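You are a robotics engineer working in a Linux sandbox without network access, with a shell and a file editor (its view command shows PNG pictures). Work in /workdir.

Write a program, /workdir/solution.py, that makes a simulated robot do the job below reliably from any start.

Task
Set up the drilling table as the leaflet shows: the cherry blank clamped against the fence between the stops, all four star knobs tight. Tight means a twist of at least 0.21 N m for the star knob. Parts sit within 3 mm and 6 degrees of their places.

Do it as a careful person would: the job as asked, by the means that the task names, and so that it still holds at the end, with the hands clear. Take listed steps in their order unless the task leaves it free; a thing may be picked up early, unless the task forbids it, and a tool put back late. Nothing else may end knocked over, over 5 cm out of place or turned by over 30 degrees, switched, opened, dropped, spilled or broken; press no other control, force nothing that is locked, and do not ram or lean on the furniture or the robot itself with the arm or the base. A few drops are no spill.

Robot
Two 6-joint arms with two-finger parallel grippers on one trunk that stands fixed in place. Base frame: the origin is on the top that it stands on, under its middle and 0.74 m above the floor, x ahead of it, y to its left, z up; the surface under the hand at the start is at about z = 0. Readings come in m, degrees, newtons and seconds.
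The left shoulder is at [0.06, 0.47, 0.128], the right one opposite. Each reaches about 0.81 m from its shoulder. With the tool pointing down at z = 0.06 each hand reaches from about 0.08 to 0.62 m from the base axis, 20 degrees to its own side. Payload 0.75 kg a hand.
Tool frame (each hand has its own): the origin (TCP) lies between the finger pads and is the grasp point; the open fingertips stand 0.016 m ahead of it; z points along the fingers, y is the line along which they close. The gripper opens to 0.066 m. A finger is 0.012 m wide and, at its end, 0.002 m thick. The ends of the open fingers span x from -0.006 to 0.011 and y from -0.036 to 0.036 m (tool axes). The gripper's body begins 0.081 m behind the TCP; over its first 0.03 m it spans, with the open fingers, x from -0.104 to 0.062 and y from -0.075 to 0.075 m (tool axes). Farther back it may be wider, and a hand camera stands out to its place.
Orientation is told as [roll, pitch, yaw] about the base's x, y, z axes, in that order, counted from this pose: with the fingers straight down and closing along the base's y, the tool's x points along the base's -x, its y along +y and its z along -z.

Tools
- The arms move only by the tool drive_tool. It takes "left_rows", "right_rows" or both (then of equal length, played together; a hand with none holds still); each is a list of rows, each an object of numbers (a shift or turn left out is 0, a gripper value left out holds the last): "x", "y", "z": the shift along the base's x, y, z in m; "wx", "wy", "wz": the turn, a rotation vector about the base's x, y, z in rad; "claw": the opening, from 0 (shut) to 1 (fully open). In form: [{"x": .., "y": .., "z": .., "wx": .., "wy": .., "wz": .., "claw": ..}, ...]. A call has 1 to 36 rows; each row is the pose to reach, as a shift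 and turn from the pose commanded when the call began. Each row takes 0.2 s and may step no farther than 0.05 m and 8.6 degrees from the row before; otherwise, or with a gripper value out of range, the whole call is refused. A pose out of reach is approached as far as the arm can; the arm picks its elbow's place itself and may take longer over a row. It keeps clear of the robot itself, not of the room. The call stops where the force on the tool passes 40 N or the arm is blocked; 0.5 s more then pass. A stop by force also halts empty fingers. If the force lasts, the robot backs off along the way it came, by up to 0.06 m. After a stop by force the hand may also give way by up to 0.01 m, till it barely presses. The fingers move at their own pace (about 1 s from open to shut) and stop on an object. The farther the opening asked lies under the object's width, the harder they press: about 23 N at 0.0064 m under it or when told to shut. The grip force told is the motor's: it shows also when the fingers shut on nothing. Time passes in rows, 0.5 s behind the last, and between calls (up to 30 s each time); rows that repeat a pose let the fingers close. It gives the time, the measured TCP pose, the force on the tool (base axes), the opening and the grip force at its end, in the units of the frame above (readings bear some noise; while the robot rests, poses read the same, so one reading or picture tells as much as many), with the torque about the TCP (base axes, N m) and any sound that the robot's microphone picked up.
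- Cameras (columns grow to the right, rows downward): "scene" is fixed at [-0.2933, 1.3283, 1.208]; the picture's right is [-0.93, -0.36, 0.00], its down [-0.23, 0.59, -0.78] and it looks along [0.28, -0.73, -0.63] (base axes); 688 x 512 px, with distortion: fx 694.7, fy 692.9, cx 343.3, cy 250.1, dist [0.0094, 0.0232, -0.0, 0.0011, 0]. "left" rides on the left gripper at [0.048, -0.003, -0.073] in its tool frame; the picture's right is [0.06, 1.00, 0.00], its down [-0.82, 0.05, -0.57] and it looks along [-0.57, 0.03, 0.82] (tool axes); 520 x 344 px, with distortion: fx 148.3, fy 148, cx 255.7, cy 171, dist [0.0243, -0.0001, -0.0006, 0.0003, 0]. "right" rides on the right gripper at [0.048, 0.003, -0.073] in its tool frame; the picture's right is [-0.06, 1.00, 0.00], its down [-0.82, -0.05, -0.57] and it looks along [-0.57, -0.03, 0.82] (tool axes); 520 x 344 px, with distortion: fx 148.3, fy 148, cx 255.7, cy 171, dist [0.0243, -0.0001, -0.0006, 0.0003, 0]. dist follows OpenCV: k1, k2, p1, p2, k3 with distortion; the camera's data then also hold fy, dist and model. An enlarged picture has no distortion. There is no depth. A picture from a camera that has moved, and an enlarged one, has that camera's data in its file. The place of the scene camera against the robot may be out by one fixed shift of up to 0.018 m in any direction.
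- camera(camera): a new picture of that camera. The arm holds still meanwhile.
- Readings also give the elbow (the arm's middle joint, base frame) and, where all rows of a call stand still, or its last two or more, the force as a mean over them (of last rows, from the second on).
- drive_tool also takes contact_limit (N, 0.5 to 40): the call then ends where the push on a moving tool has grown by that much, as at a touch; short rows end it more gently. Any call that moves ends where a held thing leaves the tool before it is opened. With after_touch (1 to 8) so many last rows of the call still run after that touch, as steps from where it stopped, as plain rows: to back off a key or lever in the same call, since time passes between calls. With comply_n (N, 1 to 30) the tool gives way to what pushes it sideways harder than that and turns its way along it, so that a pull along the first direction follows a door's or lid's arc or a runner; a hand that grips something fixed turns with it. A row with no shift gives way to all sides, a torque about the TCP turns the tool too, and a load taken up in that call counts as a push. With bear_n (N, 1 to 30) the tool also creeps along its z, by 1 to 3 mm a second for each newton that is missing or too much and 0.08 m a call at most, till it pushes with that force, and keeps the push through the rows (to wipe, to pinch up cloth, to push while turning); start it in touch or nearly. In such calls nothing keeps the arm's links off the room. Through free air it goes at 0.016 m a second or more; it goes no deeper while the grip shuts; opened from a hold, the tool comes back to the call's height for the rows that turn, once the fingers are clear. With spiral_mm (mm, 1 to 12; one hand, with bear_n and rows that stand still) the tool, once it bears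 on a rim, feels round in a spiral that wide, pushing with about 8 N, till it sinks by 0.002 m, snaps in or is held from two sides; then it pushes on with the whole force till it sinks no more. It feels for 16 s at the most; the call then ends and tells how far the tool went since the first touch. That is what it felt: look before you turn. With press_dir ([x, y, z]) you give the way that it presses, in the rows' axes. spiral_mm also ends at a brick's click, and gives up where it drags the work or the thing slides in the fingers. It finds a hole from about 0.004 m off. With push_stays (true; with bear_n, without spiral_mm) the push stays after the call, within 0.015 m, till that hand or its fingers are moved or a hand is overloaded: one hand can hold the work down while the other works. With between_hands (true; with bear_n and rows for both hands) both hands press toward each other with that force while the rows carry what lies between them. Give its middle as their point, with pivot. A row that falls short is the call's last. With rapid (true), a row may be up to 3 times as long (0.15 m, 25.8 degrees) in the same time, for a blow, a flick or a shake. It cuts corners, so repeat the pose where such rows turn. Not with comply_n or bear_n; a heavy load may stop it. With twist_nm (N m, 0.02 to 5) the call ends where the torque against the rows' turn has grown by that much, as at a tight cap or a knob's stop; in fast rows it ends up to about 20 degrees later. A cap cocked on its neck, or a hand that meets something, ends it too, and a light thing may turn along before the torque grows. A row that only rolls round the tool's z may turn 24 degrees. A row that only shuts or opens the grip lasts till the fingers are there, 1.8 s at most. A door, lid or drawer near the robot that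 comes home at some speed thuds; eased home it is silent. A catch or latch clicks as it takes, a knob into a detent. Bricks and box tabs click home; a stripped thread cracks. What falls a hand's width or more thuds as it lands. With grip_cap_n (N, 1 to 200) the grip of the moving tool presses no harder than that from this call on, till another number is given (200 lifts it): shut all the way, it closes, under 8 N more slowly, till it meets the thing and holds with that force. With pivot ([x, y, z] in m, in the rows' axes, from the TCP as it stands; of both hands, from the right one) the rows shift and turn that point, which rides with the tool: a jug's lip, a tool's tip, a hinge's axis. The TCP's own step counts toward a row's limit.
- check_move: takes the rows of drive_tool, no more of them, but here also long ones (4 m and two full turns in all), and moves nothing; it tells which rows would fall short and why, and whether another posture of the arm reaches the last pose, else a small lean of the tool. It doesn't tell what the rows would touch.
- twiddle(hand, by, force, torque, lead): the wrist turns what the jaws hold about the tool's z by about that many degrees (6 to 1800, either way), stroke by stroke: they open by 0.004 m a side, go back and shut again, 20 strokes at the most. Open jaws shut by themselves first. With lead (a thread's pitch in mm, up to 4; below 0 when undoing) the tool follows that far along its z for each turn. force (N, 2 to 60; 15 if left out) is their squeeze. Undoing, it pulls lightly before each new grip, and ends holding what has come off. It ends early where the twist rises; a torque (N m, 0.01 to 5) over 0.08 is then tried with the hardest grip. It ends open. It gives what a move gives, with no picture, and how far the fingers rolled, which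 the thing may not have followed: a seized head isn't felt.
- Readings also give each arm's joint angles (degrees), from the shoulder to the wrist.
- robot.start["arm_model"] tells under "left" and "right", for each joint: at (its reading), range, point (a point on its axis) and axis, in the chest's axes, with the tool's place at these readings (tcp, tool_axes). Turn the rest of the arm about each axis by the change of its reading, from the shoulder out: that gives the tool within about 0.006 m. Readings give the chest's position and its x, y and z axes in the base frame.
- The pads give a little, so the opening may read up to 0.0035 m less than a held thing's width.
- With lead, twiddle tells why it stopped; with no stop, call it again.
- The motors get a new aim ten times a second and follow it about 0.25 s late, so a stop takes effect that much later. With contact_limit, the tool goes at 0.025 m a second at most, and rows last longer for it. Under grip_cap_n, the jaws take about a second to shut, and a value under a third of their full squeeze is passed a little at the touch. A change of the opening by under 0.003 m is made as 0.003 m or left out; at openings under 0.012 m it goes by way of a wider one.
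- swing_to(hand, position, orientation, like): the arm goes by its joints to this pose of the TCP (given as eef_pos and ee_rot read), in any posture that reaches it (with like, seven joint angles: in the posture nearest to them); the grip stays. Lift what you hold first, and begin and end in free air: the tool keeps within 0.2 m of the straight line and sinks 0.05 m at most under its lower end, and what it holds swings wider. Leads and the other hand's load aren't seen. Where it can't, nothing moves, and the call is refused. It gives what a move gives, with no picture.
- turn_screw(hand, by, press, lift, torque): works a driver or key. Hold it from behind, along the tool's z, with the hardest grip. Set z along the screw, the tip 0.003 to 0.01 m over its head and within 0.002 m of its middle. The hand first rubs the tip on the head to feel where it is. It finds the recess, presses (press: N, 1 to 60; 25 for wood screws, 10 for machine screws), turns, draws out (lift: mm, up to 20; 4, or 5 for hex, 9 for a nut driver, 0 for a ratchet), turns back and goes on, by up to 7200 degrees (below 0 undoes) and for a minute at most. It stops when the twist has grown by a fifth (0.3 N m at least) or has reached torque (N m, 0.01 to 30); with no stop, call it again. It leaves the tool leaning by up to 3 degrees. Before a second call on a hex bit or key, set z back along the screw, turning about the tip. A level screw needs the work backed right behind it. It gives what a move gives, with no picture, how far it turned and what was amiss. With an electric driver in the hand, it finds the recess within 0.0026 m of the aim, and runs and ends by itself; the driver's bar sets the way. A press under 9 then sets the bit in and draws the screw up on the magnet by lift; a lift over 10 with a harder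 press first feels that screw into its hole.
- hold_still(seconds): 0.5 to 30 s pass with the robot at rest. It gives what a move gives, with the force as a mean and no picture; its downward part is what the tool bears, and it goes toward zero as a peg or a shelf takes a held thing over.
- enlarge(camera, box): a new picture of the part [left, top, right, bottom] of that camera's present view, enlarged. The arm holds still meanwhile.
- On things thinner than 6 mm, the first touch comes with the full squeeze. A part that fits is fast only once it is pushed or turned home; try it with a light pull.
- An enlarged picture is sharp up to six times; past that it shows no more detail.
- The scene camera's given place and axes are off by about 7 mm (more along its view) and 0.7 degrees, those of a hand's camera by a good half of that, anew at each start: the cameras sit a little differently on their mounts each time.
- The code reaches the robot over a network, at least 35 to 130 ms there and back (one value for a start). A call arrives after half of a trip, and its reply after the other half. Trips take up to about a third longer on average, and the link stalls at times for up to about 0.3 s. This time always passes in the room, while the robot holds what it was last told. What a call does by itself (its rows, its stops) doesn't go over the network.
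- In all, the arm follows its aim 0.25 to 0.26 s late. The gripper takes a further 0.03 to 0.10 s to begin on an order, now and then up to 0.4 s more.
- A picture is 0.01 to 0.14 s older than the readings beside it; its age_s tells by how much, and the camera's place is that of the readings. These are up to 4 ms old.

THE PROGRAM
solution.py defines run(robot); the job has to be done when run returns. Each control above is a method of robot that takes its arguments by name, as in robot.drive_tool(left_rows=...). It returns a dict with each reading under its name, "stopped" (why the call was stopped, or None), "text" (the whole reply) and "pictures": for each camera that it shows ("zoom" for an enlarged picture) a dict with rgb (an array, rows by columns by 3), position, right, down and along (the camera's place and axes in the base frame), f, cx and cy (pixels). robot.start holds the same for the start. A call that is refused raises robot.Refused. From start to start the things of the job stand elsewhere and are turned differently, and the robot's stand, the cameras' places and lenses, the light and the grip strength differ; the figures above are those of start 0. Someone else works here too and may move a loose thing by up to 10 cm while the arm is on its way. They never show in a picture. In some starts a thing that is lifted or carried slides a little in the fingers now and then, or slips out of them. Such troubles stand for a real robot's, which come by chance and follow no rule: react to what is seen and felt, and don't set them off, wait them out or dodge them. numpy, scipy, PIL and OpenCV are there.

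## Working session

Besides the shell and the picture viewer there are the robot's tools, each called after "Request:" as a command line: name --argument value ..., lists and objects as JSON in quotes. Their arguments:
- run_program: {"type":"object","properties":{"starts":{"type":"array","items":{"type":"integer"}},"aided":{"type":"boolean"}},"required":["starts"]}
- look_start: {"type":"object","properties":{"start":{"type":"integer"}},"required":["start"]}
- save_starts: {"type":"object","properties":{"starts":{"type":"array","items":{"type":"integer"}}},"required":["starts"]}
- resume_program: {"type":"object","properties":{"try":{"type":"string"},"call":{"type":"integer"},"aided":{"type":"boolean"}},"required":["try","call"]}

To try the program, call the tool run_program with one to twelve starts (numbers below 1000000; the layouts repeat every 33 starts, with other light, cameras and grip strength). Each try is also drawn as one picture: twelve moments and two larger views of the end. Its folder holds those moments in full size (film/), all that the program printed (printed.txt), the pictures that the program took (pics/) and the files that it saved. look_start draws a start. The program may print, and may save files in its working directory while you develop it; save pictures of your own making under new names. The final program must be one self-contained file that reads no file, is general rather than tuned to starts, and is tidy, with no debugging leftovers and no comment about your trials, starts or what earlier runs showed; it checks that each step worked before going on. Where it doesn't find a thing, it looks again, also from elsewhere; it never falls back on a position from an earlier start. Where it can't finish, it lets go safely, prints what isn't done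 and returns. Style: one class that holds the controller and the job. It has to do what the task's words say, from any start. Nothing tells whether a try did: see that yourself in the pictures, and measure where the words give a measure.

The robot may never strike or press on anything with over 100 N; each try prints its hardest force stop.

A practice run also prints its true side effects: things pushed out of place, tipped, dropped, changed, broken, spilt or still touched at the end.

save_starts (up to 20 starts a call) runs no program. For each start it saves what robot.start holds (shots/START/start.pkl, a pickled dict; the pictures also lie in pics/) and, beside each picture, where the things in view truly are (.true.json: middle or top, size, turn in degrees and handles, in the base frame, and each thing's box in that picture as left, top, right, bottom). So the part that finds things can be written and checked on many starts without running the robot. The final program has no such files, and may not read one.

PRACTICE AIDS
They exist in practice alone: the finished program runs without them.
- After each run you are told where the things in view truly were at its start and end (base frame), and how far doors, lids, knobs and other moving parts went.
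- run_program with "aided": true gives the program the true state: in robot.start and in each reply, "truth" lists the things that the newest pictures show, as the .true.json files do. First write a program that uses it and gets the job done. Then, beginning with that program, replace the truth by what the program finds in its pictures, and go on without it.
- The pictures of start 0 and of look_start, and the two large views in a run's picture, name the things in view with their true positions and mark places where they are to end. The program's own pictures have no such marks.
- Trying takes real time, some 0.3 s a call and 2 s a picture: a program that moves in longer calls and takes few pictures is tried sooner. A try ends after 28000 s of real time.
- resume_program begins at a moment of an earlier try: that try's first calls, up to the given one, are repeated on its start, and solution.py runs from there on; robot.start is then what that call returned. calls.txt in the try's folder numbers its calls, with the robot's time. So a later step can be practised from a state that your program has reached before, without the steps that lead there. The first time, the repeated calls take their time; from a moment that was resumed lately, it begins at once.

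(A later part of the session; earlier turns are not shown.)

```bash
cd /workdir && cat src/30_arm.py src/40_job.py
```

```text
# ---------------------------------------------------------------- the arms

MOVING = [0, 1, 3, 4, 5, 6]     # the third of the seven listed joints is fixed
HAND_LENGTH, LONGEST = 0.2, 0.599
FULL_OPENING = 0.066
KNOB_OPENING = 0.05
SAFE_HEIGHT = 0.112             # above the highest thing on the table
PAD = np.array([2.7, 0.0, 16.0]) * MM     # the middle of the fingertips, in the tool's frame


def read_pose(readings, hand):
    pose = shift(*readings[hand + "_eef_pos"])
    pose[:3, :3] = Rotation.from_euler("xyz", readings[hand + "_ee_rot"], degrees=True).as_matrix()
    return pose @ DOWN


def camera_pose(picture):
    pose = shift(*picture["position"])
    pose[:3, :3] = Rotation.from_matrix(np.c_[picture["right"], picture["down"], picture["along"]]).as_matrix()
    return pose


def make_arm(start, hand):
    """An arm's geometry and state.

    errors holds the offsets of its joints, of its camera and of its base, which calibration finds;
    slack is how far each joint's command lies ahead of the joint.
    """
    model, chest = start["arm_model"][hand], np.array(start["chest position"])
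    tool = shift(*(model["tcp"] + chest))
    tool[:3, :3] = Rotation.from_matrix(np.transpose(model["tool_axes"])).as_matrix()
    points, zero = np.array(model["point"])[MOVING] + chest, np.radians(model["at"])[MOVING]
    doubt = block_diag(doubt_of(1.5 * DEG / MM, (4, 3, 2)), doubt_of(0.5, 0.3), doubt_of((25, 25, 4), (0.5, 0.5, 4)))
    return Record(name=hand, side=np.sign(points[1, 1]), shoulder=points[1], points=points, zero=zero, tool=tool,
                  axes=unit(np.array(model["axis"])[MOVING]), limits=np.radians(model["range"])[MOVING],
                  mount=inverse(read_pose(start, hand)) @ camera_pose(start["pictures"][hand]),
                  errors=np.zeros(18), doubt=doubt, trim=np.zeros(6), balance=np.ones(3),
                  joints=zero, slack=np.zeros(6), opening=FULL_OPENING, held=None, grip=None)


def forward(arm, joints):
    """The tool's pose as it reads at these joint angles, and its rates of shift and turn with each."""
    pose, axes, points = np.eye(4), [], []
    for axis, point, angle in zip(arm.axes, arm.points, joints - arm.zero):
        axes.append(pose[:3, :3] @ axis)
        points.append(carry(pose, point))
        pose = pose @ turn(axis, angle, point)
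    pose = pose @ arm.tool
    return pose, np.hstack([np.cross(axes, pose[:3, 3] - points), axes]).T


def backward(arm, pose, joints=None):
    """The joint angles at which the tool reads this pose, or None."""
    wrist = carry(pose, -HAND_LENGTH * Z) - arm.shoulder
    if joints is None:
        joints, now = arm.zero.copy(), arm.points[4] - arm.shoulder
        joints[0] += arm.axes[0, 2] * wrap(np.arctan2(wrist[1], wrist[0]) - np.arctan2(now[1], now[0]))
        joints[5] += np.sign(arm.axes[5, 2]) * heading(pose @ inverse(forward(arm, joints)[0]))
        joints[5] = wrap(joints[5])
    for _ in range(20):
        reached, rates = forward(arm, joints)
        miss = gap(reached, pose)
        if norm(miss) < 3e-5:
            return joints
        step = np.linalg.solve(rates.T @ rates + 1e-7 * np.eye(6), rates.T @ miss)
        joints = joints + step / max(1.0, np.abs(step).max() / 0.5)
        joints[2] = max(joints[2], 13 * DEG)
    return None


def true_pose(arm, joints):
    """Where the tool truly is at these joint angles, as far as calibration knows."""
    return moved(from_vector(arm.errors[12:]) @ forward(arm, joints + arm.errors[:6])[0], arm.trim)


def joints_for(arm, pose, near=None):
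    """The joint angles that truly put the tool at this pose, or None."""
    pose = inverse(from_vector(arm.errors[12:])) @ moved(pose, -arm.trim)
    if norm(carry(pose, -HAND_LENGTH * Z) - arm.shoulder) > LONGEST + 5 * MM:
        return None
    joints = backward(arm, pose, None if near is None else near + arm.errors[:6])
    return None if joints is None else joints - arm.errors[:6]


def error_rates(arm):
    """How the tool's pose, as its camera sees it, changes with the arm's errors (in the tool's axes)."""
    pose, rates = forward(arm, arm.joints + arm.errors[:6])
    lever = np.block([[np.eye(3), np.cross(np.eye(3), pose[:3, 3]).T], [np.zeros((3, 3)), np.eye(3)]])
    axes = block_diag(pose[:3, :3].T, pose[:3, :3].T)
    return np.hstack([axes @ rates, np.eye(6), axes @ lever])


def play(arm, joints):
    """The middle and the half width of the slack within which friction holds each joint."""
    axis = arm.axes[1]
    elbow = carry(turn(axis, joints[1] - arm.zero[1], arm.shoulder), arm.points[2])
    wrist = carry(turn(axis, joints[1] - arm.zero[1], arm.shoulder) @ turn(axis, joints[2] - arm.zero[2], arm.points[2]),
                  arm.points[4])
    sag = (2.3 * (wrist - arm.shoulder) + 1.5 * (elbow - arm.shoulder)) @ np.cross(axis, Z)
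    return (np.array([0, -sag, -0.38, 0, 0, 0]) * DEG,
            np.array([0.2, 0.45 + 0.52 * abs(sag), 0.48, 0.25, 0.3, 0.25]) * DEG)


def stretch(arm, pose):
    """How far the wrist lies from the shoulder at this pose of the tool."""
    return norm(carry(inverse(from_vector(arm.errors[12:])) @ pose, -HAND_LENGTH * Z) - arm.shoulder)


def hand_points(opening, grip=None, model=None):
    """Points all over the gripper, and over what it holds, in the tool's frame."""
    points = [(x, y, z) for x in np.linspace(-104, 62, 7) for y in np.linspace(-75, 75, 6) for z in (-81, -130)]
    for up in (0, 5, 11, 18, 26, 36, 46, 58, 75):
        for x in np.linspace(-2.2 - 0.355 * up, 7.7 + 0.2 * up, 3 + up // 15):
            for y in (0.1 * up, 2.1 + 0.44 * up):
                points += [(x, side * (opening / MM / 2 + y), 16.1 - up) for side in (-1, 1)]
    points = np.array(points) * MM
    return np.vstack([points, carry(grip, model.points[::12])]) if model else points


def aloft(arm, pose, points, retreat=0.0):
    """The pose, raised till these points clear all low things, and drawn back into the arm's reach."""
    pose = raised(pose, max(SAFE_HEIGHT - carry(pose, points)[:, 2].min(), 0))
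    outward = (carry(pose, -HAND_LENGTH * Z) - arm.shoulder) * (1, 1, 0)
    pose = shift(*-unit(outward) * np.clip(norm(outward) - 0.3, 0, retreat)) @ pose
    while stretch(arm, pose) > LONGEST - 6 * MM:
        pose = shift(*-unit(outward) * 2 * MM) @ pose
    return pose


def grips(model):
    """The ways to hold a part: the tool's pose in the part's frame, and the width between the fingers."""
    for yaw, width, x, tip in model.grips:
        depth = (model.top - tip) / 2 * MM
        for tilt in np.arange(-48, 49, 6) * DEG:
            tool = tool_pose((x * MM, 0, tip * MM + depth), yaw * DEG, tilt) @ shift(*(depth * Z - PAD))
            yield Record(tool=tool, width=width * MM, opening=min((width + 14) * MM, FULL_OPENING))


def alike(model, pose):
    """The poses in which a part looks just the same."""
    return [pose @ turn(Z, 2 * np.pi * step / model.symmetry) for step in range(model.symmetry)]


def withdrawn(pose, distance):
    """The tool moved up by this much, along the faces that it grips."""
    return shift(*unit(Z - pose[2, 1] * pose[:3, 1]) * distance) @ pose


def effort(arm, pose, rise, points, others):
    """How awkward it is to have the tool at this pose, and so much above it; infinite where it cannot be."""
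    slant, far = np.arccos(np.clip(-pose[2, 2], -1, 1)), max(stretch(arm, pose), stretch(arm, withdrawn(pose, rise)))
    if slant > 55 * DEG or far > LONGEST - 6 * MM:
        return np.inf
    points = carry(pose, points)
    room = min(clearance(points, others), points[:, 2].min() + 2 * MM)
    joints = joints_for(arm, pose) if room > -3 * MM else None
    if joints is None:
        return np.inf
    spare = np.min([joints - arm.limits[:, 0], arm.limits[:, 1] - joints])
    if spare < 4 * DEG:
        return np.inf
    return (slant / (10 * DEG) + abs(joints[5]) / (120 * DEG) + max(1 - spare / (20 * DEG), 0)
            + (max(far - 0.55, 0) / 0.025) ** 2 + (max(6 * MM - room, 0) / (2.5 * MM)) ** 2)


# ---------------------------------------------------------------- the job

class DrillingTableJob:
    """Drives both arms, keeps track of the parts and works through the leaflet."""

    def __init__(self, robot):
        self.robot = robot
        self.readings = robot.start
        self.arms = [make_arm(robot.start, hand) for hand in ("left", "right")]
        self.table = None
        self.leaflet, self.parts = [], []
        self.busy = self.arms[1]
        for arm in self.arms:
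            self.update(arm)
            arm.slack = play(arm, arm.joints)[0]

    # ------------------------------------------------------------ moving

    def update(self, arm):
        rough = np.radians(self.readings[arm.name + "_joint angles"])[MOVING]
        exact = backward(arm, read_pose(self.readings, arm.name), rough)
        arm.joints = rough if exact is None else exact
        arm.opening = self.readings[arm.name + "_grip_width"]

    def pose(self, arm):
        return true_pose(arm, arm.joints)

    def send(self, arm, steps, opening=None, **options):
        """Plays rows, given as shifts and turns; tells whether they all ran."""
        rows = [dict(zip(("x", "y", "z", "wx", "wy", "wz"), map(float, step))) for step in steps]
        if opening is not None:
            for row in rows:
                row["claw"] = float(np.clip(opening / FULL_OPENING, 0, 1))
        self.readings = self.robot.drive_tool(**{arm.name + "_rows": rows}, **options)
        for each in self.arms:
            self.update(each)
        return not self.readings["stopped"] and not any("out of reach" in key for key in self.readings)

    def drive(self, arm, path, touching=False, stride=0.035, **options):
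        """Leads the joints through a list of angles, each commanded ahead by what its friction holds back."""
        commands, anchor, ways = [arm.joints + arm.slack], arm.joints, np.zeros(6)
        for joints in path:
            middle, half = play(arm, joints)
            moving = np.abs(joints - anchor) > 0.06 * DEG
            ways, anchor = np.where(moving, np.sign(joints - anchor), ways), np.where(moving, joints, anchor)
            command = joints + middle + ways * half
            step = gap(forward(arm, commands[-1])[0], forward(arm, command)[0])
            count = int(max(norm(step[:3]) / stride, norm(step[3:]) / (7 * DEG))) + 1
            commands += list(np.linspace(commands[-1], command, count + 1)[1:])
        poses = [forward(arm, command)[0] for command in commands]
        for first in range(0, len(poses) - 1, 36):
            if not self.send(arm, [gap(poses[first], pose) for pose in poses[first + 1:first + 37]], **options):
                arm.slack = play(arm, arm.joints)[0]
                return False
        arm.slack = commands[-1] - arm.joints
        if not touching:
            arm.slack = middle + np.where(ways, ways * half, np.clip(arm.slack - middle, -half, half))
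        return True

    def straight(self, arm, goal, stride=0.012, **options):
        """Moves the tool along a straight line."""
        path = [arm.joints]
        for pose in line(self.pose(arm), goal, stride):
            path.append(joints_for(arm, pose, path[-1]))
            if path[-1] is None:
                return False
        return self.drive(arm, path[1:], **options)

    def route(self, arm, goal, retreat):
        """Joint angles that lead up, across above all low things, drawn back by retreat, and down to the goal."""
        points = hand_points(arm.opening, arm.grip, arm.held and arm.held.model)
        ends = [joints_for(arm, aloft(arm, pose, points, retreat)) for pose in (self.pose(arm), goal)]
        if ends[0] is None or ends[1] is None:
            return None
        poses = [true_pose(arm, joints) for joints in ends]
        count = int(max(norm(gap(*poses)[:3]) / 0.025, np.abs(ends[1] - ends[0]).max() / (5 * DEG))) + 2
        across = [aloft(arm, true_pose(arm, joints), points) for joints in np.linspace(*ends, count)]
        path = [arm.joints]
        for pose in line(self.pose(arm), poses[0], 0.025) + across[1:] + line(poses[1], goal, 0.025):
            path.append(joints_for(arm, pose, path[-1]))
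            if path[-1] is None:
                return None
        tall = [(STAND, np.eye(4))] + self.leaflet
        room = [clearance(carry(true_pose(arm, joints), points), tall) for joints in path]
        return path[1:] if min(room) > min(20 * MM, room[0] - 3 * MM, room[-1] - 3 * MM) else None

    def travel(self, arm, goal, **options):
        """Goes to a pose through free air, once the other arm is out of the way."""
        if self.busy not in (None, arm):
            self.park(self.busy)
        self.busy = arm
        arm.trim = np.zeros(6)
        for retreat in np.arange(0, 0.25, 0.04):
            path = self.route(arm, goal, retreat)
            if path:
                return self.drive(arm, path, **options)
        return False

    def park(self, arm):
        self.travel(arm, tool_pose((0.27, 0.44 * arm.side, 0.24), 0.0))
        self.busy = None

    def claw(self, arm, opening):
        self.send(arm, [np.zeros(6)], opening)

    # ------------------------------------------------------------ looking

    def eye(self, arm):
        return self.pose(arm) @ from_vector(arm.errors[6:12]) @ arm.mount

    def picture(self, arm):
        view = make_view(self.robot.camera(camera=arm.name)["pictures"][arm.name], self.eye(arm), arm.balance)
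        view.masks = self.masks(arm)
        return view

    def close_up(self, arm, view, points):
        """An enlarged view of these points."""
        pixels = np.clip(project(view, points)[0], 0, view.size)
        half = view.size * np.clip(np.max(np.ptp(pixels, axis=0) / view.size) * 0.62, 0.18, 0.4)
        middle = np.clip((pixels.min(0) + pixels.max(0)) / 2, half, view.size - half)
        reply = self.robot.enlarge(camera=arm.name, box=[int(side) for side in np.r_[middle - half, middle + half]])
        close = make_view(reply["pictures"]["zoom"], view.pose, arm.balance)
        close.masks = view.masks
        return close

    def masks(self, arm):
        return [(finger_model(arm.opening, 1.5), self.pose(arm)), (STAND, np.eye(4))]

    def things(self, without=None):
        """All that is known to stand on the bench or to be held."""
        for arm in self.arms:
            if arm.held:
                arm.held.pose = self.pose(arm) @ arm.grip
        bodies = [(part.model, part.pose) for part in self.parts if part is not without]
        return bodies + self.leaflet + ([] if without is TABLE else [(TABLE, self.table)])

    # ------------------------------------------------------------ calibrating

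    def find_fingers(self, arm):
        """Learns where the camera sits from where it sees the fingers."""
        tool, fingers = self.pose(arm), finger_model(arm.opening)
        wide = self.picture(arm)
        wide.masks = []
        views = [wide, self.close_up(arm, wide, carry(tool, fingers.points))]
        fit = match(views, [(fingers, tool)], tool, doubt_of(4.5, 0.3), enough=1.0)
        if fit.share > 0.6:
            arm.mount = inverse(tool) @ inverse(fit.move) @ tool @ arm.mount
        return fit.share > 0.6

    def whiten(self, arm, view):
        """Learns the camera's colour cast from the grey bench."""
        hide(view, view.masks)
        colours, shown = seen_from_above(view, GROUND)
        colours = colours[shown > 0]
        tints = tint(colours)
        counts, reds, greens = np.histogram2d(*tints.T, bins=41, range=[(-0.3, 0.3)] * 2,
                                              weights=colours.mean(1) < np.percentile(colours.mean(1), 70))
        red, green = np.unravel_index(cv2.GaussianBlur(counts, (0, 0), 1.5).argmax(), counts.shape)
        bench = np.median(colours[np.linalg.norm(tints - (reds[red], greens[green]), axis=1) < 0.05], 0)
        arm.balance = arm.balance * bench.mean() / bench

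    def learn(self, arm, fit):
        """Corrects the arm's errors by a fit of the table, and trims away what they leave unexplained."""
        before = true_pose(arm, arm.joints) @ from_vector(arm.errors[6:12])
        seen = inverse(fit.move) @ before
        arm.trim = np.zeros(6)
        noise = fit.doubt + doubt_of(0.5, 0.12)
        start = arm.errors
        for _ in range(3):
            rates = error_rates(arm)
            miss = to_vector(inverse(self.pose(arm) @ from_vector(arm.errors[6:12])) @ seen) + rates @ (arm.errors - start)
            gain = arm.doubt @ rates.T @ np.linalg.inv(rates @ arm.doubt @ rates.T + noise)
            arm.errors = start + gain @ miss
        arm.doubt = arm.doubt - gain @ rates @ arm.doubt
        arm.doubt = (arm.doubt + arm.doubt.T) / 2
        arm.trim = gap(self.pose(arm), seen @ inverse(from_vector(arm.errors[6:12])))

    def sight_table(self, arm, views):
        """Places the hand, and with it the views, by the table's edges; tells whether that worked."""
        rates = error_rates(arm)
        doubt = 4 * rates @ arm.doubt @ rates.T + doubt_of(1.2, 0.3)
        fit = match(views, [(TABLE, self.table)], self.pose(arm), doubt, self.things(TABLE))
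        if fit.share < 0.6 or fit.count < 60:
            return False
        self.learn(arm, fit)
        for view in views:
            view.pose, view.masks = self.eye(arm), self.masks(arm)
        return True

    def find_table(self, arm):
        """The arm's first sight of the table, which may be anywhere ahead of the robot."""
        for x, y in ((0.33, 0.06), (0.25, 0.02), (0.38, 0.16), (0.25, 0.2)):
            if not self.travel(arm, tool_pose((x, y * arm.side, 0.23), 0.0, 10 * DEG)):
                continue
            self.whiten(arm, self.picture(arm))
            view = self.picture(arm)
            hide(view, view.masks)
            fits = [(match([view], [(TABLE, pose)], raised(pose, TOP * MM), doubt_of(10, (4, 4, 3)), enough=1.0), pose)
                    for _, spotted in spot([view], TABLE, GROUND, [], 2) for pose in ways_to_lie(TABLE, spotted)]
            fit, pose = max(fits, key=lambda pair: pair[0].share, default=(None, None))
            if fit and fit.share > 0.65:
                if self.table is None:
                    self.table = pose
                move = fit.move @ pose @ inverse(self.table)
                self.learn(arm, Record(move=move, doubt=doubt_of(1, 0.3)))
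                return True
        return False

    def calibrate(self, arm):
        """Looks at the table from all round, so that the arm's errors can be told apart."""
        outward = self.table[:2, 3] - arm.shoulder[:2]
        bearing = np.arctan2(outward[1], outward[0])
        views = []
        for back, aside, height, yaw, tilt, roll in ((0.14, 0.0, 0.17, 0, 0, 0), (0.11, 0.07, 0.16, -70, 0, 10),
                                                     (0.12, 0.02, 0.15, -130, -12, 0), (0.20, 0.0, 0.14, 0, 28, -12),
                                                     (0.11, -0.07, 0.16, 70, 0, -10), (0.12, -0.02, 0.15, 130, -12, 0),
                                                     (0.08, 0.0, 0.14, 0, 15, 12)):
            place = carry(flat(*arm.shoulder[:2], bearing), (min(norm(outward) - back, 0.5), aside, height))
            if self.travel(arm, tool_pose(place, bearing + yaw * DEG, tilt * DEG) @ turn(X, roll * DEG)):
                view = self.picture(arm)
                if self.sight_table(arm, [view]):
                    views.append(view)
        if views and not self.leaflet:
            self.find_leaflet(views)
        if arm is self.arms[0]:
            drift = flat(*arm.errors[12:14], arm.errors[17])
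            self.table = inverse(drift) @ self.table
            self.leaflet = [(model, inverse(drift) @ pose) for model, pose in self.leaflet]
            arm.errors[12:] = to_vector(inverse(drift) @ from_vector(arm.errors[12:]))
        return len(views) >= 3

    # ------------------------------------------------------------ finding the parts

    def find_leaflet(self, views):
        """The leaflet's easel stands somewhere behind the table, where the hands have to keep clear of it."""
        views = sorted(views, key=lambda view: -view.pose[0, 2])[:4]
        fits = []
        for y in np.arange(-0.16, 0.17, 0.08):
            pose = self.table @ shift(0.17, y)
            fits.append(match(views, [(LEAFLET, pose)], pose, doubt_of((30, 35, 1), (0.3, 0.3, 8)), self.things(), 1.0))
            fits[-1].pose = fits[-1].move @ pose
        fit = max(fits, key=lambda each: each.share * min(each.count, 150))
        if fit.share > 0.6:
            self.leaflet = [(LEAFLET, fit.pose)]

    def survey_views(self, arm):
        """Pictures of the arm's side of the bench, from above."""
        views = []
        for bearing, reach, tilt in ((5, 0.27, -28), (60, 0.27, -28), (110, 0.27, -28), (78, 0.40, -15), (40, 0.40, -15),
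                                     (5, 0.40, -15), (15, 0.51, 0), (48, 0.51, 0), (76, 0.51, 0)):
            bearing *= -arm.side * DEG
            for nearer in (0.0, 0.05, 0.1):
                place = carry(flat(*arm.shoulder[:2], bearing), (reach - nearer, 0, 0.2))
                pose = tool_pose(place, bearing, tilt * DEG + nearer * 3)
                if clearance(carry(pose, hand_points(FULL_OPENING)), self.leaflet) > 25 * MM:
                    if self.travel(arm, pose, opening=FULL_OPENING):
                        views.append(self.picture(arm))
                    break
        return views

    def take_stock(self, views):
        """Finds anew all parts that are not fitted yet."""
        self.parts = [part for part in self.parts if part.fitted]
        ground = GROUND.copy()
        ground[np.all(np.abs(carry(inverse(self.table), GROUND)[..., :2]) < TABLE.corners.max(0)[:2], -1), 2] = TOP * MM
        for view in views:
            hide(view, view.masks + self.things())
        for model, number in KIT:
            missing = number - sum(part.model is model for part in self.parts)
            found = []
            for score, pose in spot(views, model, ground, self.things() + [(STAND, np.eye(4))], missing + 4) if missing else ():
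                fits = [identify([view], model, pose, doubt_of((4, 4, 2), (1, 1, 5)), self.things())
                        for view in best_views(views, model, pose)[:2]]
                fit = max(fits, key=lambda each: each.share * (each.count > 12))
                if fit.share > 0.6:
                    found.append((fit.share + score / 2, fit.pose))
            for _, pose in sorted(found, key=lambda pair: -pair[0]):
                if missing and stands_free(model, pose, self.things()):
                    self.parts.append(Record(model=model, pose=pose, fitted=model is RACK))
                    missing -= 1
                    for view in views:
                        hide(view, [(model, pose)])

    def survey(self):
        arms = sorted(self.arms, key=lambda arm: arm is not self.busy)
        self.take_stock([view for arm in arms for view in self.survey_views(arm)])
```

```bash
cd /workdir && cat src/50_pick.py src/60_knob.py; cat dev/harness.py dev/trace.py dev/x5.py
```

```text
    # ------------------------------------------------------------ choosing grips

    def options(self, model, poses, rise, without=None):
        """For each arm and grip, the least effort with which it holds the part at one of these poses."""
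        others, found = self.things(without) + [(STAND, np.eye(4))], {}
        for number, grip in enumerate(grips(model)):
            points = hand_points(grip.opening)
            for arm in self.arms:
                cost, pose = min(((effort(arm, pose @ grip.tool, rise, points, others), pose) for pose in poses),
                                 key=lambda pair: pair[0])
                if cost < np.inf:
                    found[arm.name, number] = Record(cost=cost, arm=arm, grip=grip, tool=pose @ grip.tool)
        return found

    def resting_places(self, model):
        """Free places within the reach of both arms, where a part can wait for a new grip."""
        places = [self.table @ flat(x * MM, y * MM, yaw * DEG, z * MM) @ shift(*-model.middle * (1, 1, 0))
                  for x, y, z in ((-65, 0, TOP), (-165, 0, 0), (-165, 90, 0), (-165, -90, 0))
                  for yaw in range(0, 360 // model.symmetry, 30)]
        others = self.things() + [(STAND, np.eye(4))]
        return [pose for pose in places if clearance(carry(raised(pose, 20 * MM), model.points), others) > 12 * MM
                and clearance(carry(raised(pose, 5 * MM), model.points), others) > 4 * MM]

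    def plan(self, seat, parts):
        """The easiest way to get one of these parts to the seat, if need be by way of a resting place."""
        model = seat.model
        ends = self.options(model, seat.poses, seat.entry + 6 * MM)
        starts = [(part, self.options(model, alike(model, part.pose), 45 * MM, part)) for part in parts]

        def best(ends, extra, via):
            return [Record(cost=start.cost + ends[key].cost + extra, part=part, take=start, via=via)
                    for part, options in starts for key, start in options.items() if key in ends]

        plans = best(ends, 0.0, None)
        if min((plan.cost for plan in plans), default=np.inf) > 14:
            for pose in self.resting_places(model):
                rests = self.options(model, alike(model, pose), 45 * MM)
                onward = min((rests[key].cost + ends[key].cost for key in rests if key in ends), default=np.inf)
                plans += best(rests, onward + 5, pose)
        return min((plan for plan in plans if plan.cost < np.inf), key=lambda plan: plan.cost, default=None)

    # ------------------------------------------------------------ picking up

    def views_of(self, arm, model, pose):
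        """A wide and a close view of a part; where the table is near, it places the hand first."""
        wide = self.picture(arm)
        views = [wide, self.close_up(arm, wide, carry(pose, model.corners))]
        if np.all(np.abs(carry(inverse(self.table), pose[:3, 3])[:2]) < TABLE.corners.max(0)[:2]):
            self.sight_table(arm, views)
        return views

    def examine(self, arm, part):
        """Measures a loose part from close by; tells whether it is there."""
        fit = identify(self.views_of(arm, part.model, part.pose), part.model, part.pose,
                       doubt_of((4, 4, 2), (1.5, 1.5, 4)), self.things(part))
        if fit.share > 0.45:
            part.pose = fit.pose
        return fit.share > 0.45

    def check_grip(self, arm, views=None):
        """Measures how the part lies in the fingers; tells whether it is still there."""
        part, tool = arm.held, self.pose(arm)
        if abs(arm.opening - arm.width) > 7 * MM:
            return False
        views = views or self.views_of(arm, part.model, tool @ arm.grip)
        tool = self.pose(arm)
        fit = match(views, [(part.model, tool @ arm.grip)], tool @ shift(*PAD) @ shift(z=-6 * MM),
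                    doubt_of((3, 1, 3), (1.5, 6, 2)), self.things(part), 0.65)
        if fit.share > 0.35:
            arm.grip = inverse(tool) @ fit.move @ tool @ arm.grip
        return fit.share > 0.35

    def pick(self, plan):
        """Goes to the part, looks at it again and lifts it; tells whether the hand holds it."""
        part, arm, grip = plan.part, plan.take.arm, plan.take.grip
        lift = 22 * MM + part.model.top * MM - carry(grip.tool, PAD)[2]
        if not self.travel(arm, withdrawn(plan.take.tool, lift), opening=grip.opening):
            return False
        if not self.examine(arm, part):
            self.survey()
            return False
        tool = min((pose @ grip.tool for pose in alike(part.model, part.pose)),
                   key=lambda pose: norm(gap(pose, plan.take.tool)[3:]))
        change = gap(plan.take.tool, tool)
        if norm(change[:3]) > 12 * MM or norm(change[3:]) > 12 * DEG:
            return False
        self.straight(arm, withdrawn(tool, lift - 12 * MM))
        self.straight(arm, tool)
        if norm(gap(self.pose(arm), tool)[:3]) > 2.5 * MM:
            self.straight(arm, tool)
        if norm(gap(self.pose(arm), tool)[:3]) < 6 * MM:
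            self.claw(arm, 0.0)
            arm.held, arm.width, arm.grip = part, grip.width, inverse(grip.tool)
            if abs(arm.opening - grip.width) < 7 * MM:
                self.straight(arm, withdrawn(tool, 35 * MM))
                if self.check_grip(arm):
                    return True
                if abs(arm.opening - grip.width) < 7 * MM:
                    self.straight(arm, tool)
            arm.held = None
            self.claw(arm, grip.opening)
        self.straight(arm, withdrawn(tool, lift))
        return False

    # ------------------------------------------------------------ putting down

    def held_pose(self, arm):
        return self.pose(arm) @ arm.grip

    def bring(self, arm, pose, **options):
        """Moves the held part to this pose."""
        return self.straight(arm, pose @ inverse(arm.grip), **options)

    def approach(self, arm, seat):
        """Carries the held part to just above the seat, by sight; gives the pose that it is to sink to."""
        points, others = hand_points(arm.width + 10 * MM), self.things(arm.held)
        goal = min(seat.poses, key=lambda pose: effort(arm, pose @ inverse(arm.grip), seat.entry + 6 * MM, points, others))
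        if not self.travel(arm, raised(goal, seat.entry + 8 * MM) @ inverse(arm.grip)):
            return None
        for _ in range(2):
            if not self.check_grip(arm):
                return None
            self.bring(arm, raised(goal, seat.entry + 5 * MM))
        return goal

    def sink(self, arm, goal):
        """Lowers the held part to the goal, feeling around wherever it is held up; tells whether it got there."""
        nudges = 0
        while nudges < 16:
            height = gap(goal, self.held_pose(arm))[2]
            angle, size = 2.4 * nudges, 0.45 * np.sqrt(nudges)
            aim = goal @ flat(*(size * MM * np.array([np.cos(angle), np.sin(angle)])), size * np.cos(1.7 * angle) * DEG)
            self.bring(arm, raised(aim, max(height - 7 * MM, -3 * MM)), touching=True)
            left = gap(goal, self.held_pose(arm))[2]
            if left < 1.5 * MM and height < 4 * MM:
                return True
            nudges = 0 if height - left > 3 * MM else nudges + 1
        return False

    def let_go(self, arm):
        """Eases the hand's push, opens the fingers and draws them off the part."""
        part, tool = arm.held, self.pose(arm)
        part.pose, arm.held = tool @ arm.grip, None
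        self.straight(arm, tool)
        self.claw(arm, arm.width + 10 * MM)
        self.straight(arm, withdrawn(tool, 22 * MM + part.pose[2, 3] + part.model.top * MM - carry(tool, PAD)[2]))

    # ------------------------------------------------------------ tightening

    def choose_stroke(self, knob, seat):
        """The arm, and the longest row of tool poses clockwise around the knob that it can go through."""
        others, points, strokes = self.things(knob) + [(STAND, np.eye(4))], hand_points(KNOB_OPENING), []
        middle = carry(seat, 15 * MM * Z)
        for arm in self.arms:
            bearing = np.arctan2(*(middle - arm.shoulder)[1::-1])
            for tilt in np.array([0, 15, 20, 25, 30, 35]) * DEG:
                def tool(yaw):
                    return tool_pose(middle, bearing + yaw * DEG, tilt) @ shift(z=-8 * MM)
                half = 0
                while half < (45 if tilt else 135) and max(effort(arm, tool(side * (half + 15)), 4 * MM, points, others)
                                                           for side in (-1, 1)) < 9:
                    half += 15
                if half:
                    strokes.append(Record(cost=tilt / DEG - half, arm=arm,
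                                          tools=[tool(yaw) for yaw in np.arange(half, -half - 1, -7.5)]))
        return min(strokes, key=lambda stroke: stroke.cost, default=None)

    def follow(self, arm, poses, **options):
        """Moves the tool through poses that lie close together."""
        path = [arm.joints]
        for pose in poses:
            path.append(joints_for(arm, pose, path[-1]))
            if path[-1] is None:
                return False
        return self.drive(arm, path[1:], **options)


# ---- development harness
import pickle, time, traceback
class Spy:
    def __init__(s, robot):
        s.robot=robot; s.Refused=robot.Refused; s.start=robot.start; s.log=[('start',{},s.strip(robot.start))]; s.truth=robot.start.get('truth')
    def strip(s,r):
        r=dict(r); r['pictures']={k:{a:b for a,b in v.items() if a!='rgb'} for k,v in r.get('pictures',{}).items()}; return r
    def __getattr__(s,name):
        f=getattr(s.robot,name)
        def g(**k):
            try: r=f(**k)
            except s.Refused as e:
                s.log.append((name,k,{'refused':str(e)})); raise
            s.log.append((name,k,s.strip(r))); return r
        return g
    def save(s): pickle.dump(s.log,open('log.pkl','wb'))
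def run(robot):
    spy=Spy(robot); t=time.process_time()
    try: experiment(spy)
    except Exception: traceback.print_exc()
    finally: spy.save(); print('cpu %.0f calls %d'%(time.process_time()-t,len(spy.log)))
OUT=open('trace.txt','w')
def T(*a): print(*a,file=OUT,flush=True)
def v6(g): return ' '.join('%.1f'%x for x in np.asarray(g)/np.r_[[MM]*3,[DEG]*3])
def instrument(job,spy):
    g=globals(); m0=g['match']; depth=[0]
    def match(views,bodies,frame,doubt,others=(),*a,**k):
        f=m0(views,bodies,frame,doubt,others,*a,**k)
        if not getattr(job,'quiet',0): T(' '*depth[0]+'m',len(spy.log)-1,getattr(bodies[0][0],'name','fingers'),'%.2f'%f.share,f.count,v6(to_vector(inverse(frame)@f.move@frame)))
        return f
    g['match']=match; i0=g['identify']; last=[None]
    def identify(*a,**k): last[0]=i0(*a,**k); return last[0]
    g['identify']=identify
    def wrap_(name,quiet=False,post=None):
        f=getattr(job,name)
        def w(*a,**k):
            n=len(spy.log); job.quiet=getattr(job,'quiet',0)+quiet; depth[0]+=1
            try: r=f(*a,**k)
            finally: job.quiet-=quiet; depth[0]-=1
            if not job.quiet: T(' '*depth[0]+name,'%d-%d'%(n,len(spy.log)-1),post(r,*a,**k) if post else r if isinstance(r,(bool,np.bool_,type(None))) else '..')
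            return r
        setattr(job,name,w)
    def mv(r,arm,goal,*a,**k):
        R=job.readings
        return '%s %s z%.1f err %s F %s %s'%(r,arm.name[0],goal[2,3]/MM,v6(gap(goal,job.pose(arm))),np.round(R[arm.name+'_force']).astype(int).tolist(),R['stopped'] or '')+''.join(' SOUND %s'%R[k] for k in R if 'sound' in k or 'heard' in k)
    def pl(r,seat,*a):
        if r is None: return 'none'
        t=r.take.tool
        return '%s cost %.1f %s at %s slant %.0f via %s'%(seat.model.name,r.cost,r.take.arm.name,(t[:3,3]/MM).round().tolist(),np.degrees(np.arccos(-t[2,2]*0.999999)),None if r.via is None else (r.via[:3,3]/MM).round().tolist())
    for n in ('find_fingers','find_table','calibrate','park'): wrap_(n,True)
    wrap_('survey',True,lambda r:[p.model.name.split()[-1] for p in job.parts if not p.fitted])
    wrap_('examine',True,lambda r,arm,p:'%s %s %.2f %s'%(r,p.model.name,last[0].share,v6(to_vector(p.pose))))
    wrap_('straight',post=mv); wrap_('travel',post=mv); wrap_('plan',post=pl)
    wrap_('claw',post=lambda r,arm,o:'%.1f -> %.1f %s N'%(o/MM,arm.opening/MM,job.readings[arm.name+'_finger_force']))
    for n in ('pick','approach','sink','let_go','check_grip','install','screw','push_blank','verify','spin'):
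        if hasattr(job,n): wrap_(n)
def experiment(robot):
    job=DrillingTableJob(robot); instrument(job,robot); views=[]
    for arm in job.arms:
        ok=job.find_fingers(arm),job.find_table(arm),job.calibrate(arm)
    job.survey()
    def seat(model,x,y,z,entry): return Record(model=model,poses=alike(model,job.table@shift(x*MM,y*MM,z*MM)),entry=entry*MM)
    def put(s):
        for _ in range(6):
            plan=job.plan(s,[p for p in job.parts if p.model is s.model and not p.fitted])
            if not plan or not job.pick(plan): continue
            arm=plan.take.arm
            t=s if plan.via is None else Record(model=s.model,poses=alike(s.model,plan.via),entry=0)
            goal=job.approach(arm,t)
            if goal is None: arm.held=None; job.claw(arm,0.066); job.survey(); continue
            job.sink(arm,goal); job.check_grip(arm); T('HELD',v6(gap(goal,job.held_pose(arm))))
            job.let_go(arm); job.examine(arm,plan.part); T('LEFT',v6(gap(goal,plan.part.pose)))
            if plan.via is None: plan.part.fitted=True; return plan.part
    def truth(pose):
        ts=robot.log[-1][2].get('truth',[])
        k=min([t for t in ts if 'knob' in t['name']],key=lambda t:norm(np.array(t['centre'])-pose[:3,3]),default=None)
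        tb=[t for t in ts if t['name']=='drilling table']
        return (k and (k['centre'],k['yaw'],k['tilt']),tb and (tb[0]['centre'],tb[0]['yaw']))
    def state(arm):
        R=job.readings
        return 'F %s M %s lag %s op %.1f %s %s'%(np.round(R[arm.name+'_force']).astype(int).tolist(),R[arm.name+'_moment'],np.round(arm.slack/DEG,1).tolist(),arm.opening/MM,R['stopped'] or '',[R[k] for k in R if 'sound' in k or 'heard' in k])
    def screw(knob,pose,n):
        st=job.choose_stroke(knob,pose); arm=st.arm; T('STROKE',arm.name,st.cost,len(st.tools))
        job.travel(arm,withdrawn(st.tools[0],0.035),opening=KNOB_OPENING)
        job.examine(arm,knob)
        job.straight(arm,st.tools[0]); job.straight(arm,st.tools[0])
        hold=inverse(st.tools[0])@pose; total=0; stops=0
        for i in range(n):
            job.claw(arm,0.0); now=job.pose(arm); T(' shut',v6(gap(st.tools[0],now)),state(arm))
            press=0 if i<2 else 0.002
            sp=7.5 if not stops else 1.5
            angles=np.arange(1,len(st.tools))*sp*DEG
            if stops: angles=np.arange(1,25)*sp*DEG
            ok=job.follow(arm,[now@hold@shift(z=-press-a/(2*np.pi)*0.00125)@turn(Z,-a)@inverse(hold) for a in angles],touching=True,twist_nm=0.15 if not stops else 0.3)
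            a=(heading(now@hold)-heading(job.pose(arm)@hold)+0.3)%(2*np.pi)-0.3; total+=a
            T(' turned %.0f total %.0f'%(a/DEG,total/DEG),v6(gap(pose,job.pose(arm)@hold)),state(arm))
            job.claw(arm,KNOB_OPENING)
            k=min(int(round(a/DEG/7.5)),len(st.tools)-1)
            job.follow(arm,st.tools[max(k,0)::-1]); T(' back',v6(gap(st.tools[0],job.pose(arm))))
            v=job.picture(arm); T(' TRUTH',truth(pose))
            stops=stops+1 if not ok else 0
            if stops>=3: break
        job.straight(arm,withdrawn(st.tools[0],0.035)); job.examine(arm,knob); T('END',v6(gap(pose,knob.pose)))
    def knob(x,y,z,n):
        s=seat(KNOB,x,y,z+7,6.3); s.poses=[s.poses[0]@turn(Z,a*DEG) for a in range(0,360,15)]
        screw(put(s),job.table@shift(x*MM,y*MM,z*MM),n)
    put(seat(INSERT,20,0,12,18))
    put(seat(FENCE,70,0,30,58.2))
    knob(70,70,75,16)
    knob(70,-70,75,40)
    job.park(job.busy)
```

View /workdir/start0/pics/000_scene.png

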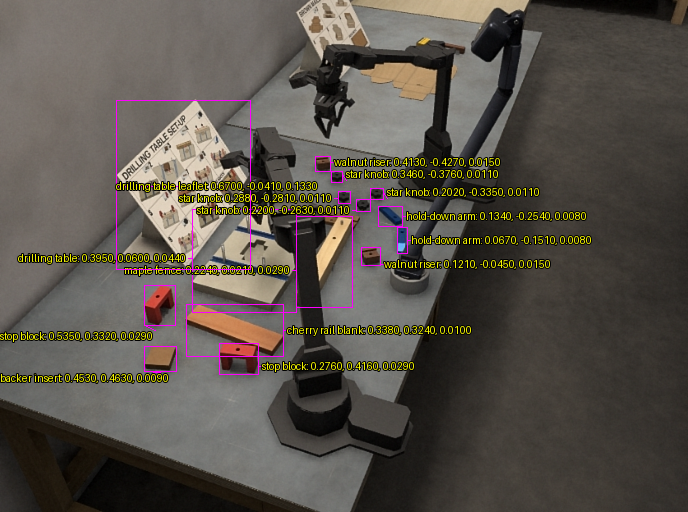

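```bash
cd /workdir && ls runs | tail -30; ls v | head -50; cat dev/x7.py dev/k7.py dev/k13.py dev/replay.py dev/new.py; ls shots | wc -l
```

```text
008_start9
009_start0
010_start0
010_start7
011_start0
011_start17
011_start5
012_start1
012_start12
012_start13
012_start17
012_start22
012_start3
012_start31
012_start5
012_start7
013_start17
013_start22
013_start3
013_start31
013_start5
013_start7
014_start0
015_start1
016_start1
017_start1
018_start0
018_start1
018_start5
019_start1
b_arm.png
b_blank.png
b_fence.png
b_insert.png
b_knob.png
b_riser.png
b_stop.png
b_table.png
m1.png
m2.png
def experiment(robot):
    arms=[make_arm(robot.start,h) for h in ('left','right')]; rng=np.random.default_rng(1)
    cmd={a.name:read_pose(robot.start,a.name) for a in arms}; qc={a.name:backward(a,cmd[a.name],a.zero.copy()) for a in arms}
    def go(goals,hold):
        n=int(max(np.abs(goals[a.name]-qc[a.name]).max() for a in arms)/(2.2*DEG))+1
        qs={a.name:list(np.linspace(qc[a.name],goals[a.name],n+1)[1:])+[goals[a.name]]*hold for a in arms}
        for first in range(0,n+hold,36):
            kw={}
            for a in arms:
                ps=[forward(a,q)[0] for q in qs[a.name][first:first+36]]
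                kw[a.name+'_rows']=[dict(zip(("x","y","z","wx","wy","wz"),map(float,gap(cmd[a.name],p)))) for p in ps]; cmd[a.name]=ps[-1]
            robot.drive_tool(**kw)
        qc.update(goals)
    for r,z,tilt,bear in ((0.5,0.17,0,15),):
        base={}
        for a in arms:
            b=-a.side*bear*DEG; base[a.name]=backward(a,tool_pose(carry(flat(*a.shoulder[:2],b),(r,0,z)),b,tilt*DEG))
        go(base,4)
        for j,st in ((0,0.02),(0,0.1),(0,0.5),(0,-2.0),(1,0.2),(1,-0.5),(4,0.06),(4,-0.3),(5,3)):
            for k in range(16):
                base={h:q+np.eye(6)[j]*st*DEG*(1 if h=='left' or j else -1) for h,q in base.items()}; go(base,4)
from new import *
from k4 import scatter
from scipy.optimize import least_squares
np.set_printoptions(linewidth=200,suppress=True,precision=2)
def calls(run,h):
    log=pickle.load(open(f'/workdir/runs/{run}/log.pkl','rb')); st=dict(log[0][2]); arm=make_arm(st,h)
    cmd=read_pose(st,h); out=[]; q=backward(arm,cmd,arm.zero.copy())
    for i,(name,k,r) in enumerate(log):
        if name=='twiddle' and k['hand']==h: break
        if name!='drive_tool' or 'refused' in r or h+'_rows' not in k: continue
        rows=[moved(cmd,np.array([row.get(a,0) for a in ('x','y','z','wx','wy','wz')])) for row in k[h+'_rows']]; cmd=rows[-1]
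        if any('reach' in a for a in r) or r['stopped']: break
        qj=np.radians(np.array(r[h+'_joint angles'])[MOVING]); q1=backward(arm,read_pose(r,h),qj)
        out.append(Record(i=i,q0=q,q=q1,qj=qj,rows=rows[-8:],grip=r[h+'_finger_force']>5,F=r[h+'_force'])); q=q1
    return arm,out
def levers(arm,q):
    pose=np.eye(4); P=[];A=[]
    for axis,point,angle in zip(arm.axes,arm.points,q-arm.zero):
        A.append(pose[:3,:3]@axis); P.append(carry(pose,point)); pose=pose@turn(axis,angle,point)
    pose=pose@arm.tool; pts=[P[2],P[4],pose[:3,3]]
    # torque of a unit weight at elbow, wrist, tcp about each joint
    return np.array([[np.cross(p-P[j],-Z)@A[j] if j<(2,4,5)[k] else 0 for k,p in enumerate(pts)] for j in range(6)])
if __name__=='__main__':
  for run,h in [a.split(':') for a in sys.argv[1:]]:
    arm,C=calls(run,h); print(run,h,len(C),'ik-joint diff',np.abs(np.array([c.q-c.qj for c in C])).max(0)/DEG, np.mean([c.q-c.qj for c in C],0)/DEG)
    C=[c for c in C if not c.grip]
    x=np.r_[0,0,8,1,0,0.]
    for c in C: c.L=levers(arm,c.q)
    for it in range(3):
        for c in C:
            q=c.q; c.qc=[]; c.ok=True
            for row in c.rows[::-1][:2]:
                p=shift(*x[:3]*MM)@row@turn(x[3:6]*DEG,1.0); q=backward(arm,p,q); c.ok=q is not None and (c.ok or not c.qc); q=c.q if q is None else q; c.qc.append(q)
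                if len(c.qc)==1: c.D=np.linalg.solve(forward(arm,q)[1],block_diag(np.eye(3)*MM,p[:3,:3]*DEG))/DEG
            c.e=(c.qc[0]-c.q)/DEG
            d=(c.qc[0]-c.qc[1])/DEG if len(c.qc)>1 else (c.q-c.q0)/DEG
            c.s=c.ok*np.sign(d)*(np.abs(d)>0.4)*(np.abs(c.q-c.q0)>0.5*DEG)
        e=np.array([c.e for c in C]); D=np.array([c.D for c in C]); s=np.array([c.s for c in C]); L=np.array([c.L for c in C])
        def res(p):
            m=np.array([p[6],p[7],1.0]); tq=L@m; g=p[8:14]; h0=p[14:20]; h1=p[20:26]
            r=(e+D@p[:6]-(-g*tq+s*(h0+h1*np.abs(g*tq))))*(s!=0)
            return np.r_[r.ravel()/0.1,p[:6]*0.2,(p[20:26]-0.4)*3,p[8:14]*0.3,(p[6:8]-1)*.5]
        r=least_squares(res,np.r_[np.zeros(6),1,1,np.ones(6),np.full(6,0.3),np.full(6,0.3)],loss='soft_l1'); p=r.x; x=x+p[:6]
    R=res(p)[:e.size].reshape(e.shape)*0.05
    print(' offset',x,'mass',p[6:8],'g',p[8:14],'\n h0',p[14:20],'h1',p[20:26],'\n n',(s!=0).sum(0),'mad',np.array([np.median(np.abs(R[s[:,j]!=0,j])) for j in range(6)]),'rms',np.sqrt((R**2).sum(0)/(s!=0).sum(0)))
    tq=L@np.array([p[6],p[7],1.0])
    mont([scatter(tq[s[:,j]!=0,j] if j in(1,2,3,4) else np.arange((s[:,j]!=0).sum()),(e+D@p[:6])[s[:,j]!=0,j],f'j{j}',c=(s[s[:,j]!=0,j]+1)/2) for j in range(6)],'/workdir/v/m1.png',3,1.0)
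from k7 import *
def lever(arm,joints):
    axis = arm.axes[1]
    elbow = carry(turn(axis, joints[1] - arm.zero[1], arm.shoulder), arm.points[2])
    wrist = carry(turn(axis, joints[1] - arm.zero[1], arm.shoulder) @ turn(axis, joints[2] - arm.zero[2], arm.points[2]),arm.points[4])
    out=np.cross(axis,Z); return (elbow-arm.shoulder)@out,(wrist-elbow)@out
for a in sys.argv[1:]:
  run,h=a.split(':'); arm,C=calls(run,h); x=np.r_[0,0,8,0,0,0.]
  for it in range(2):
    rows=[];ys=[];S=[]
    for c in C:
        c.cmd=shift(*x[:3]*MM)@c.rows[-1]@turn(x[3:6]*DEG,1.0); c.qc=backward(arm,c.cmd,c.q)
    for p,c in zip(C,C[1:]):
        if c.qc is None or p.qc is None or len(c.rows)<5: continue
        dc=(c.qc-p.qc)/DEG; J=forward(arm,c.qc)[1]; D=np.linalg.solve(J,block_diag(np.eye(3)*MM,c.cmd[:3,:3]*DEG))/DEG
        L=levers(arm,c.q); u,f=lever(arm,c.q); t=L[4,2]
        m=np.abs(dc)>np.array([.3,2.3,.9,.3,.4,.35]); s=np.sign(dc)
        F=np.zeros((6,13)); F[1,0]=-u; F[1,1]=-f; F[2,2]=-f; F[1,3]=-t; F[2,4]=-t; F[4,5]=-t
        F[:,6:12]=np.diag(s); F[1,12]=s[1]*(u+f)
        N=D@np.diag([.6,.6,.6,.12,.12,.12])**2@D.T+np.eye(6)*.03**2
        W=np.linalg.cholesky(np.linalg.inv(N[np.ix_(m,m)])).T if m.any() else None
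        if W is None: continue
        rows.append(W@np.c_[-D,F][m]); ys.append(W@((c.qc-c.q)/DEG)[m])
    A=np.vstack(rows); y=np.concatenate(ys); p=np.linalg.lstsq(A,y,rcond=None)[0]; x=x+p[:6]
  print(a,'off',x,'sag',p[6:12],'half',p[12:],'chi %.2f'%np.std(y-A@p))
import sys,glob,os; sys.path.insert(0,'/workdir/dev')
from u import *
from mont import mont
import time
class End(BaseException): pass
class Replay:
    class Refused(Exception): pass
    def __init__(s,d):
        s.d=d; s.log0=pickle.load(open(d+'/log.pkl','rb')); s.i=0; s.log=s.log0[:1]
        fs=sorted([f for f in glob.glob(d+'/pics/*.png')],key=lambda f:int(f.split('/')[-1].split('_')[0]))
        s.start=s.log0[0][2]; rest=[f for f in fs if not f.split('/')[-1].startswith('000')]
        need=[n for n,(name,k,r) in enumerate(s.log0) if n and r.get('pictures')]
        s.files=dict(zip(need[::-1],rest[::-1])) if len(rest)>=len(need) else dict(zip(need,rest))
    def __getattr__(s,name):
        def g(**k):
            s.i+=1
            if s.i>=len(s.log0): raise End('log ended')
            n,kk,r=s.log0[s.i]; s.log.append(s.log0[s.i])
            if n!=name: raise End(f'diverged at {s.i}: {name} vs {n}')
            if 'refused' in r: raise s.Refused(r['refused'])
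            if s.i in s.files:
                r=dict(r); c=list(r['pictures'])[0]; r['pictures']={c:dict(r['pictures'][c],rgb=cv2.imread(s.files[s.i])[:,:,::-1].copy())}
            return r
        return g
def load_run(d,current=False):
    ns={'__name__':'prog'}; f='/workdir/solution.py' if current else d+'/solution.py'
    exec(compile(open(f).read(),f,'exec'),ns); return ns
def drawer(ns):
    def draw(view,bodies=(),others=(),scale=1,gamma=0.7,im=None,text=None):
        if im is None: im=cv2.resize((255*np.clip(view.rgb[:,:,::-1]/255,0,1)**gamma).astype(np.uint8),None,fx=scale,fy=scale,interpolation=cv2.INTER_CUBIC)
        if bodies:
            e=ns['visible_edges'](view,bodies,others)
            if len(e.points):
                pl,st=ns['edge_peaks'](view,e,3); v=(st*np.exp(-.5*(pl/.8)**2)).max(1)
                for p,x in zip(e.pixels,v): cv2.circle(im,tuple(int(round(a*16)) for a in (p+.5)*scale-.5),14,(0,255,0) if x>.3 else (0,0,255),-1,cv2.LINE_AA,4)
        if text: cv2.putText(im,text,(3,14),0,0.5,(0,255,255),1)
        return im
    return draw
def matches(d,lo=0,hi=10**9,names=None,current=False):
    """replays a run and draws the best match() of each model at each call between lo and hi"""
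    ns=load_run(d,current); R=Replay(d); draw=drawer(ns); m0=ns['match']; best={}
    def match(views,bodies,frame,doubt,others=(),*a,**k):
        if R.i>hi: raise End('hi')
        f=m0(views,bodies,frame,doubt,others,*a,**k); nm=getattr(bodies[0][0],'name','fingers')
        if R.i>=lo and (names is None or any(n in nm for n in names)) and f.share>best.get((R.i,nm),(-1,))[0]:
            t=f'{R.i} {nm} {f.share:.2f} n{f.count}'
            best[R.i,nm]=(f.share,[draw(v,[(m,f.move@p) for m,p in bodies],others,text=t) for v in views])
        return f
    ns['match']=match
    try: ns['experiment'](R) if 'experiment' in ns else ns['run'](R)
    except End as e: print(e)
    return [im for k in best for im in best[k][1]]
if __name__=='__main__':
    os.chdir('/tmp')
    ims=matches('/workdir/runs/'+sys.argv[1],int(sys.argv[2]),int(sys.argv[3]),sys.argv[4].split(',') if len(sys.argv)>4 else None)
    if ims: mont(ims[:12],'/workdir/v/m1.png',2 if len(ims)<5 else 3 if len(ims)<10 else 4,1.3 if len(ims)<3 else 1.0 if len(ims)<10 else 0.85)
import sys,glob; sys.path.insert(0,'/workdir/dev')
from u import *
from mont import mont
import time
exec(compile(''.join(open(f).read() for f in sorted(glob.glob('/workdir/src/*.py'))),'src','exec'))
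def draw(view,bodies=(),others=(),scale=1,gamma=0.7,im=None,text=None):
    if im is None: im=cv2.resize((255*np.clip(view.rgb[:,:,::-1]/255,0,1)**gamma).astype(np.uint8),None,fx=scale,fy=scale,interpolation=cv2.INTER_CUBIC)
    if bodies:
        e=visible_edges(view,bodies,others)
        if len(e.points):
            pl,st=edge_peaks(view,e,3); v=(st*np.exp(-.5*(pl/.8)**2)).max(1)
            for p,x in zip(e.pixels,v): cv2.circle(im,tuple(int(round(a*16)) for a in (p+.5)*scale-.5),14,(0,255,0) if x>.3 else (0,0,255),-1,cv2.LINE_AA,4)
    if text: cv2.putText(im,text,(3,14),0,0.5,(0,255,255),1)
    return im
33
```

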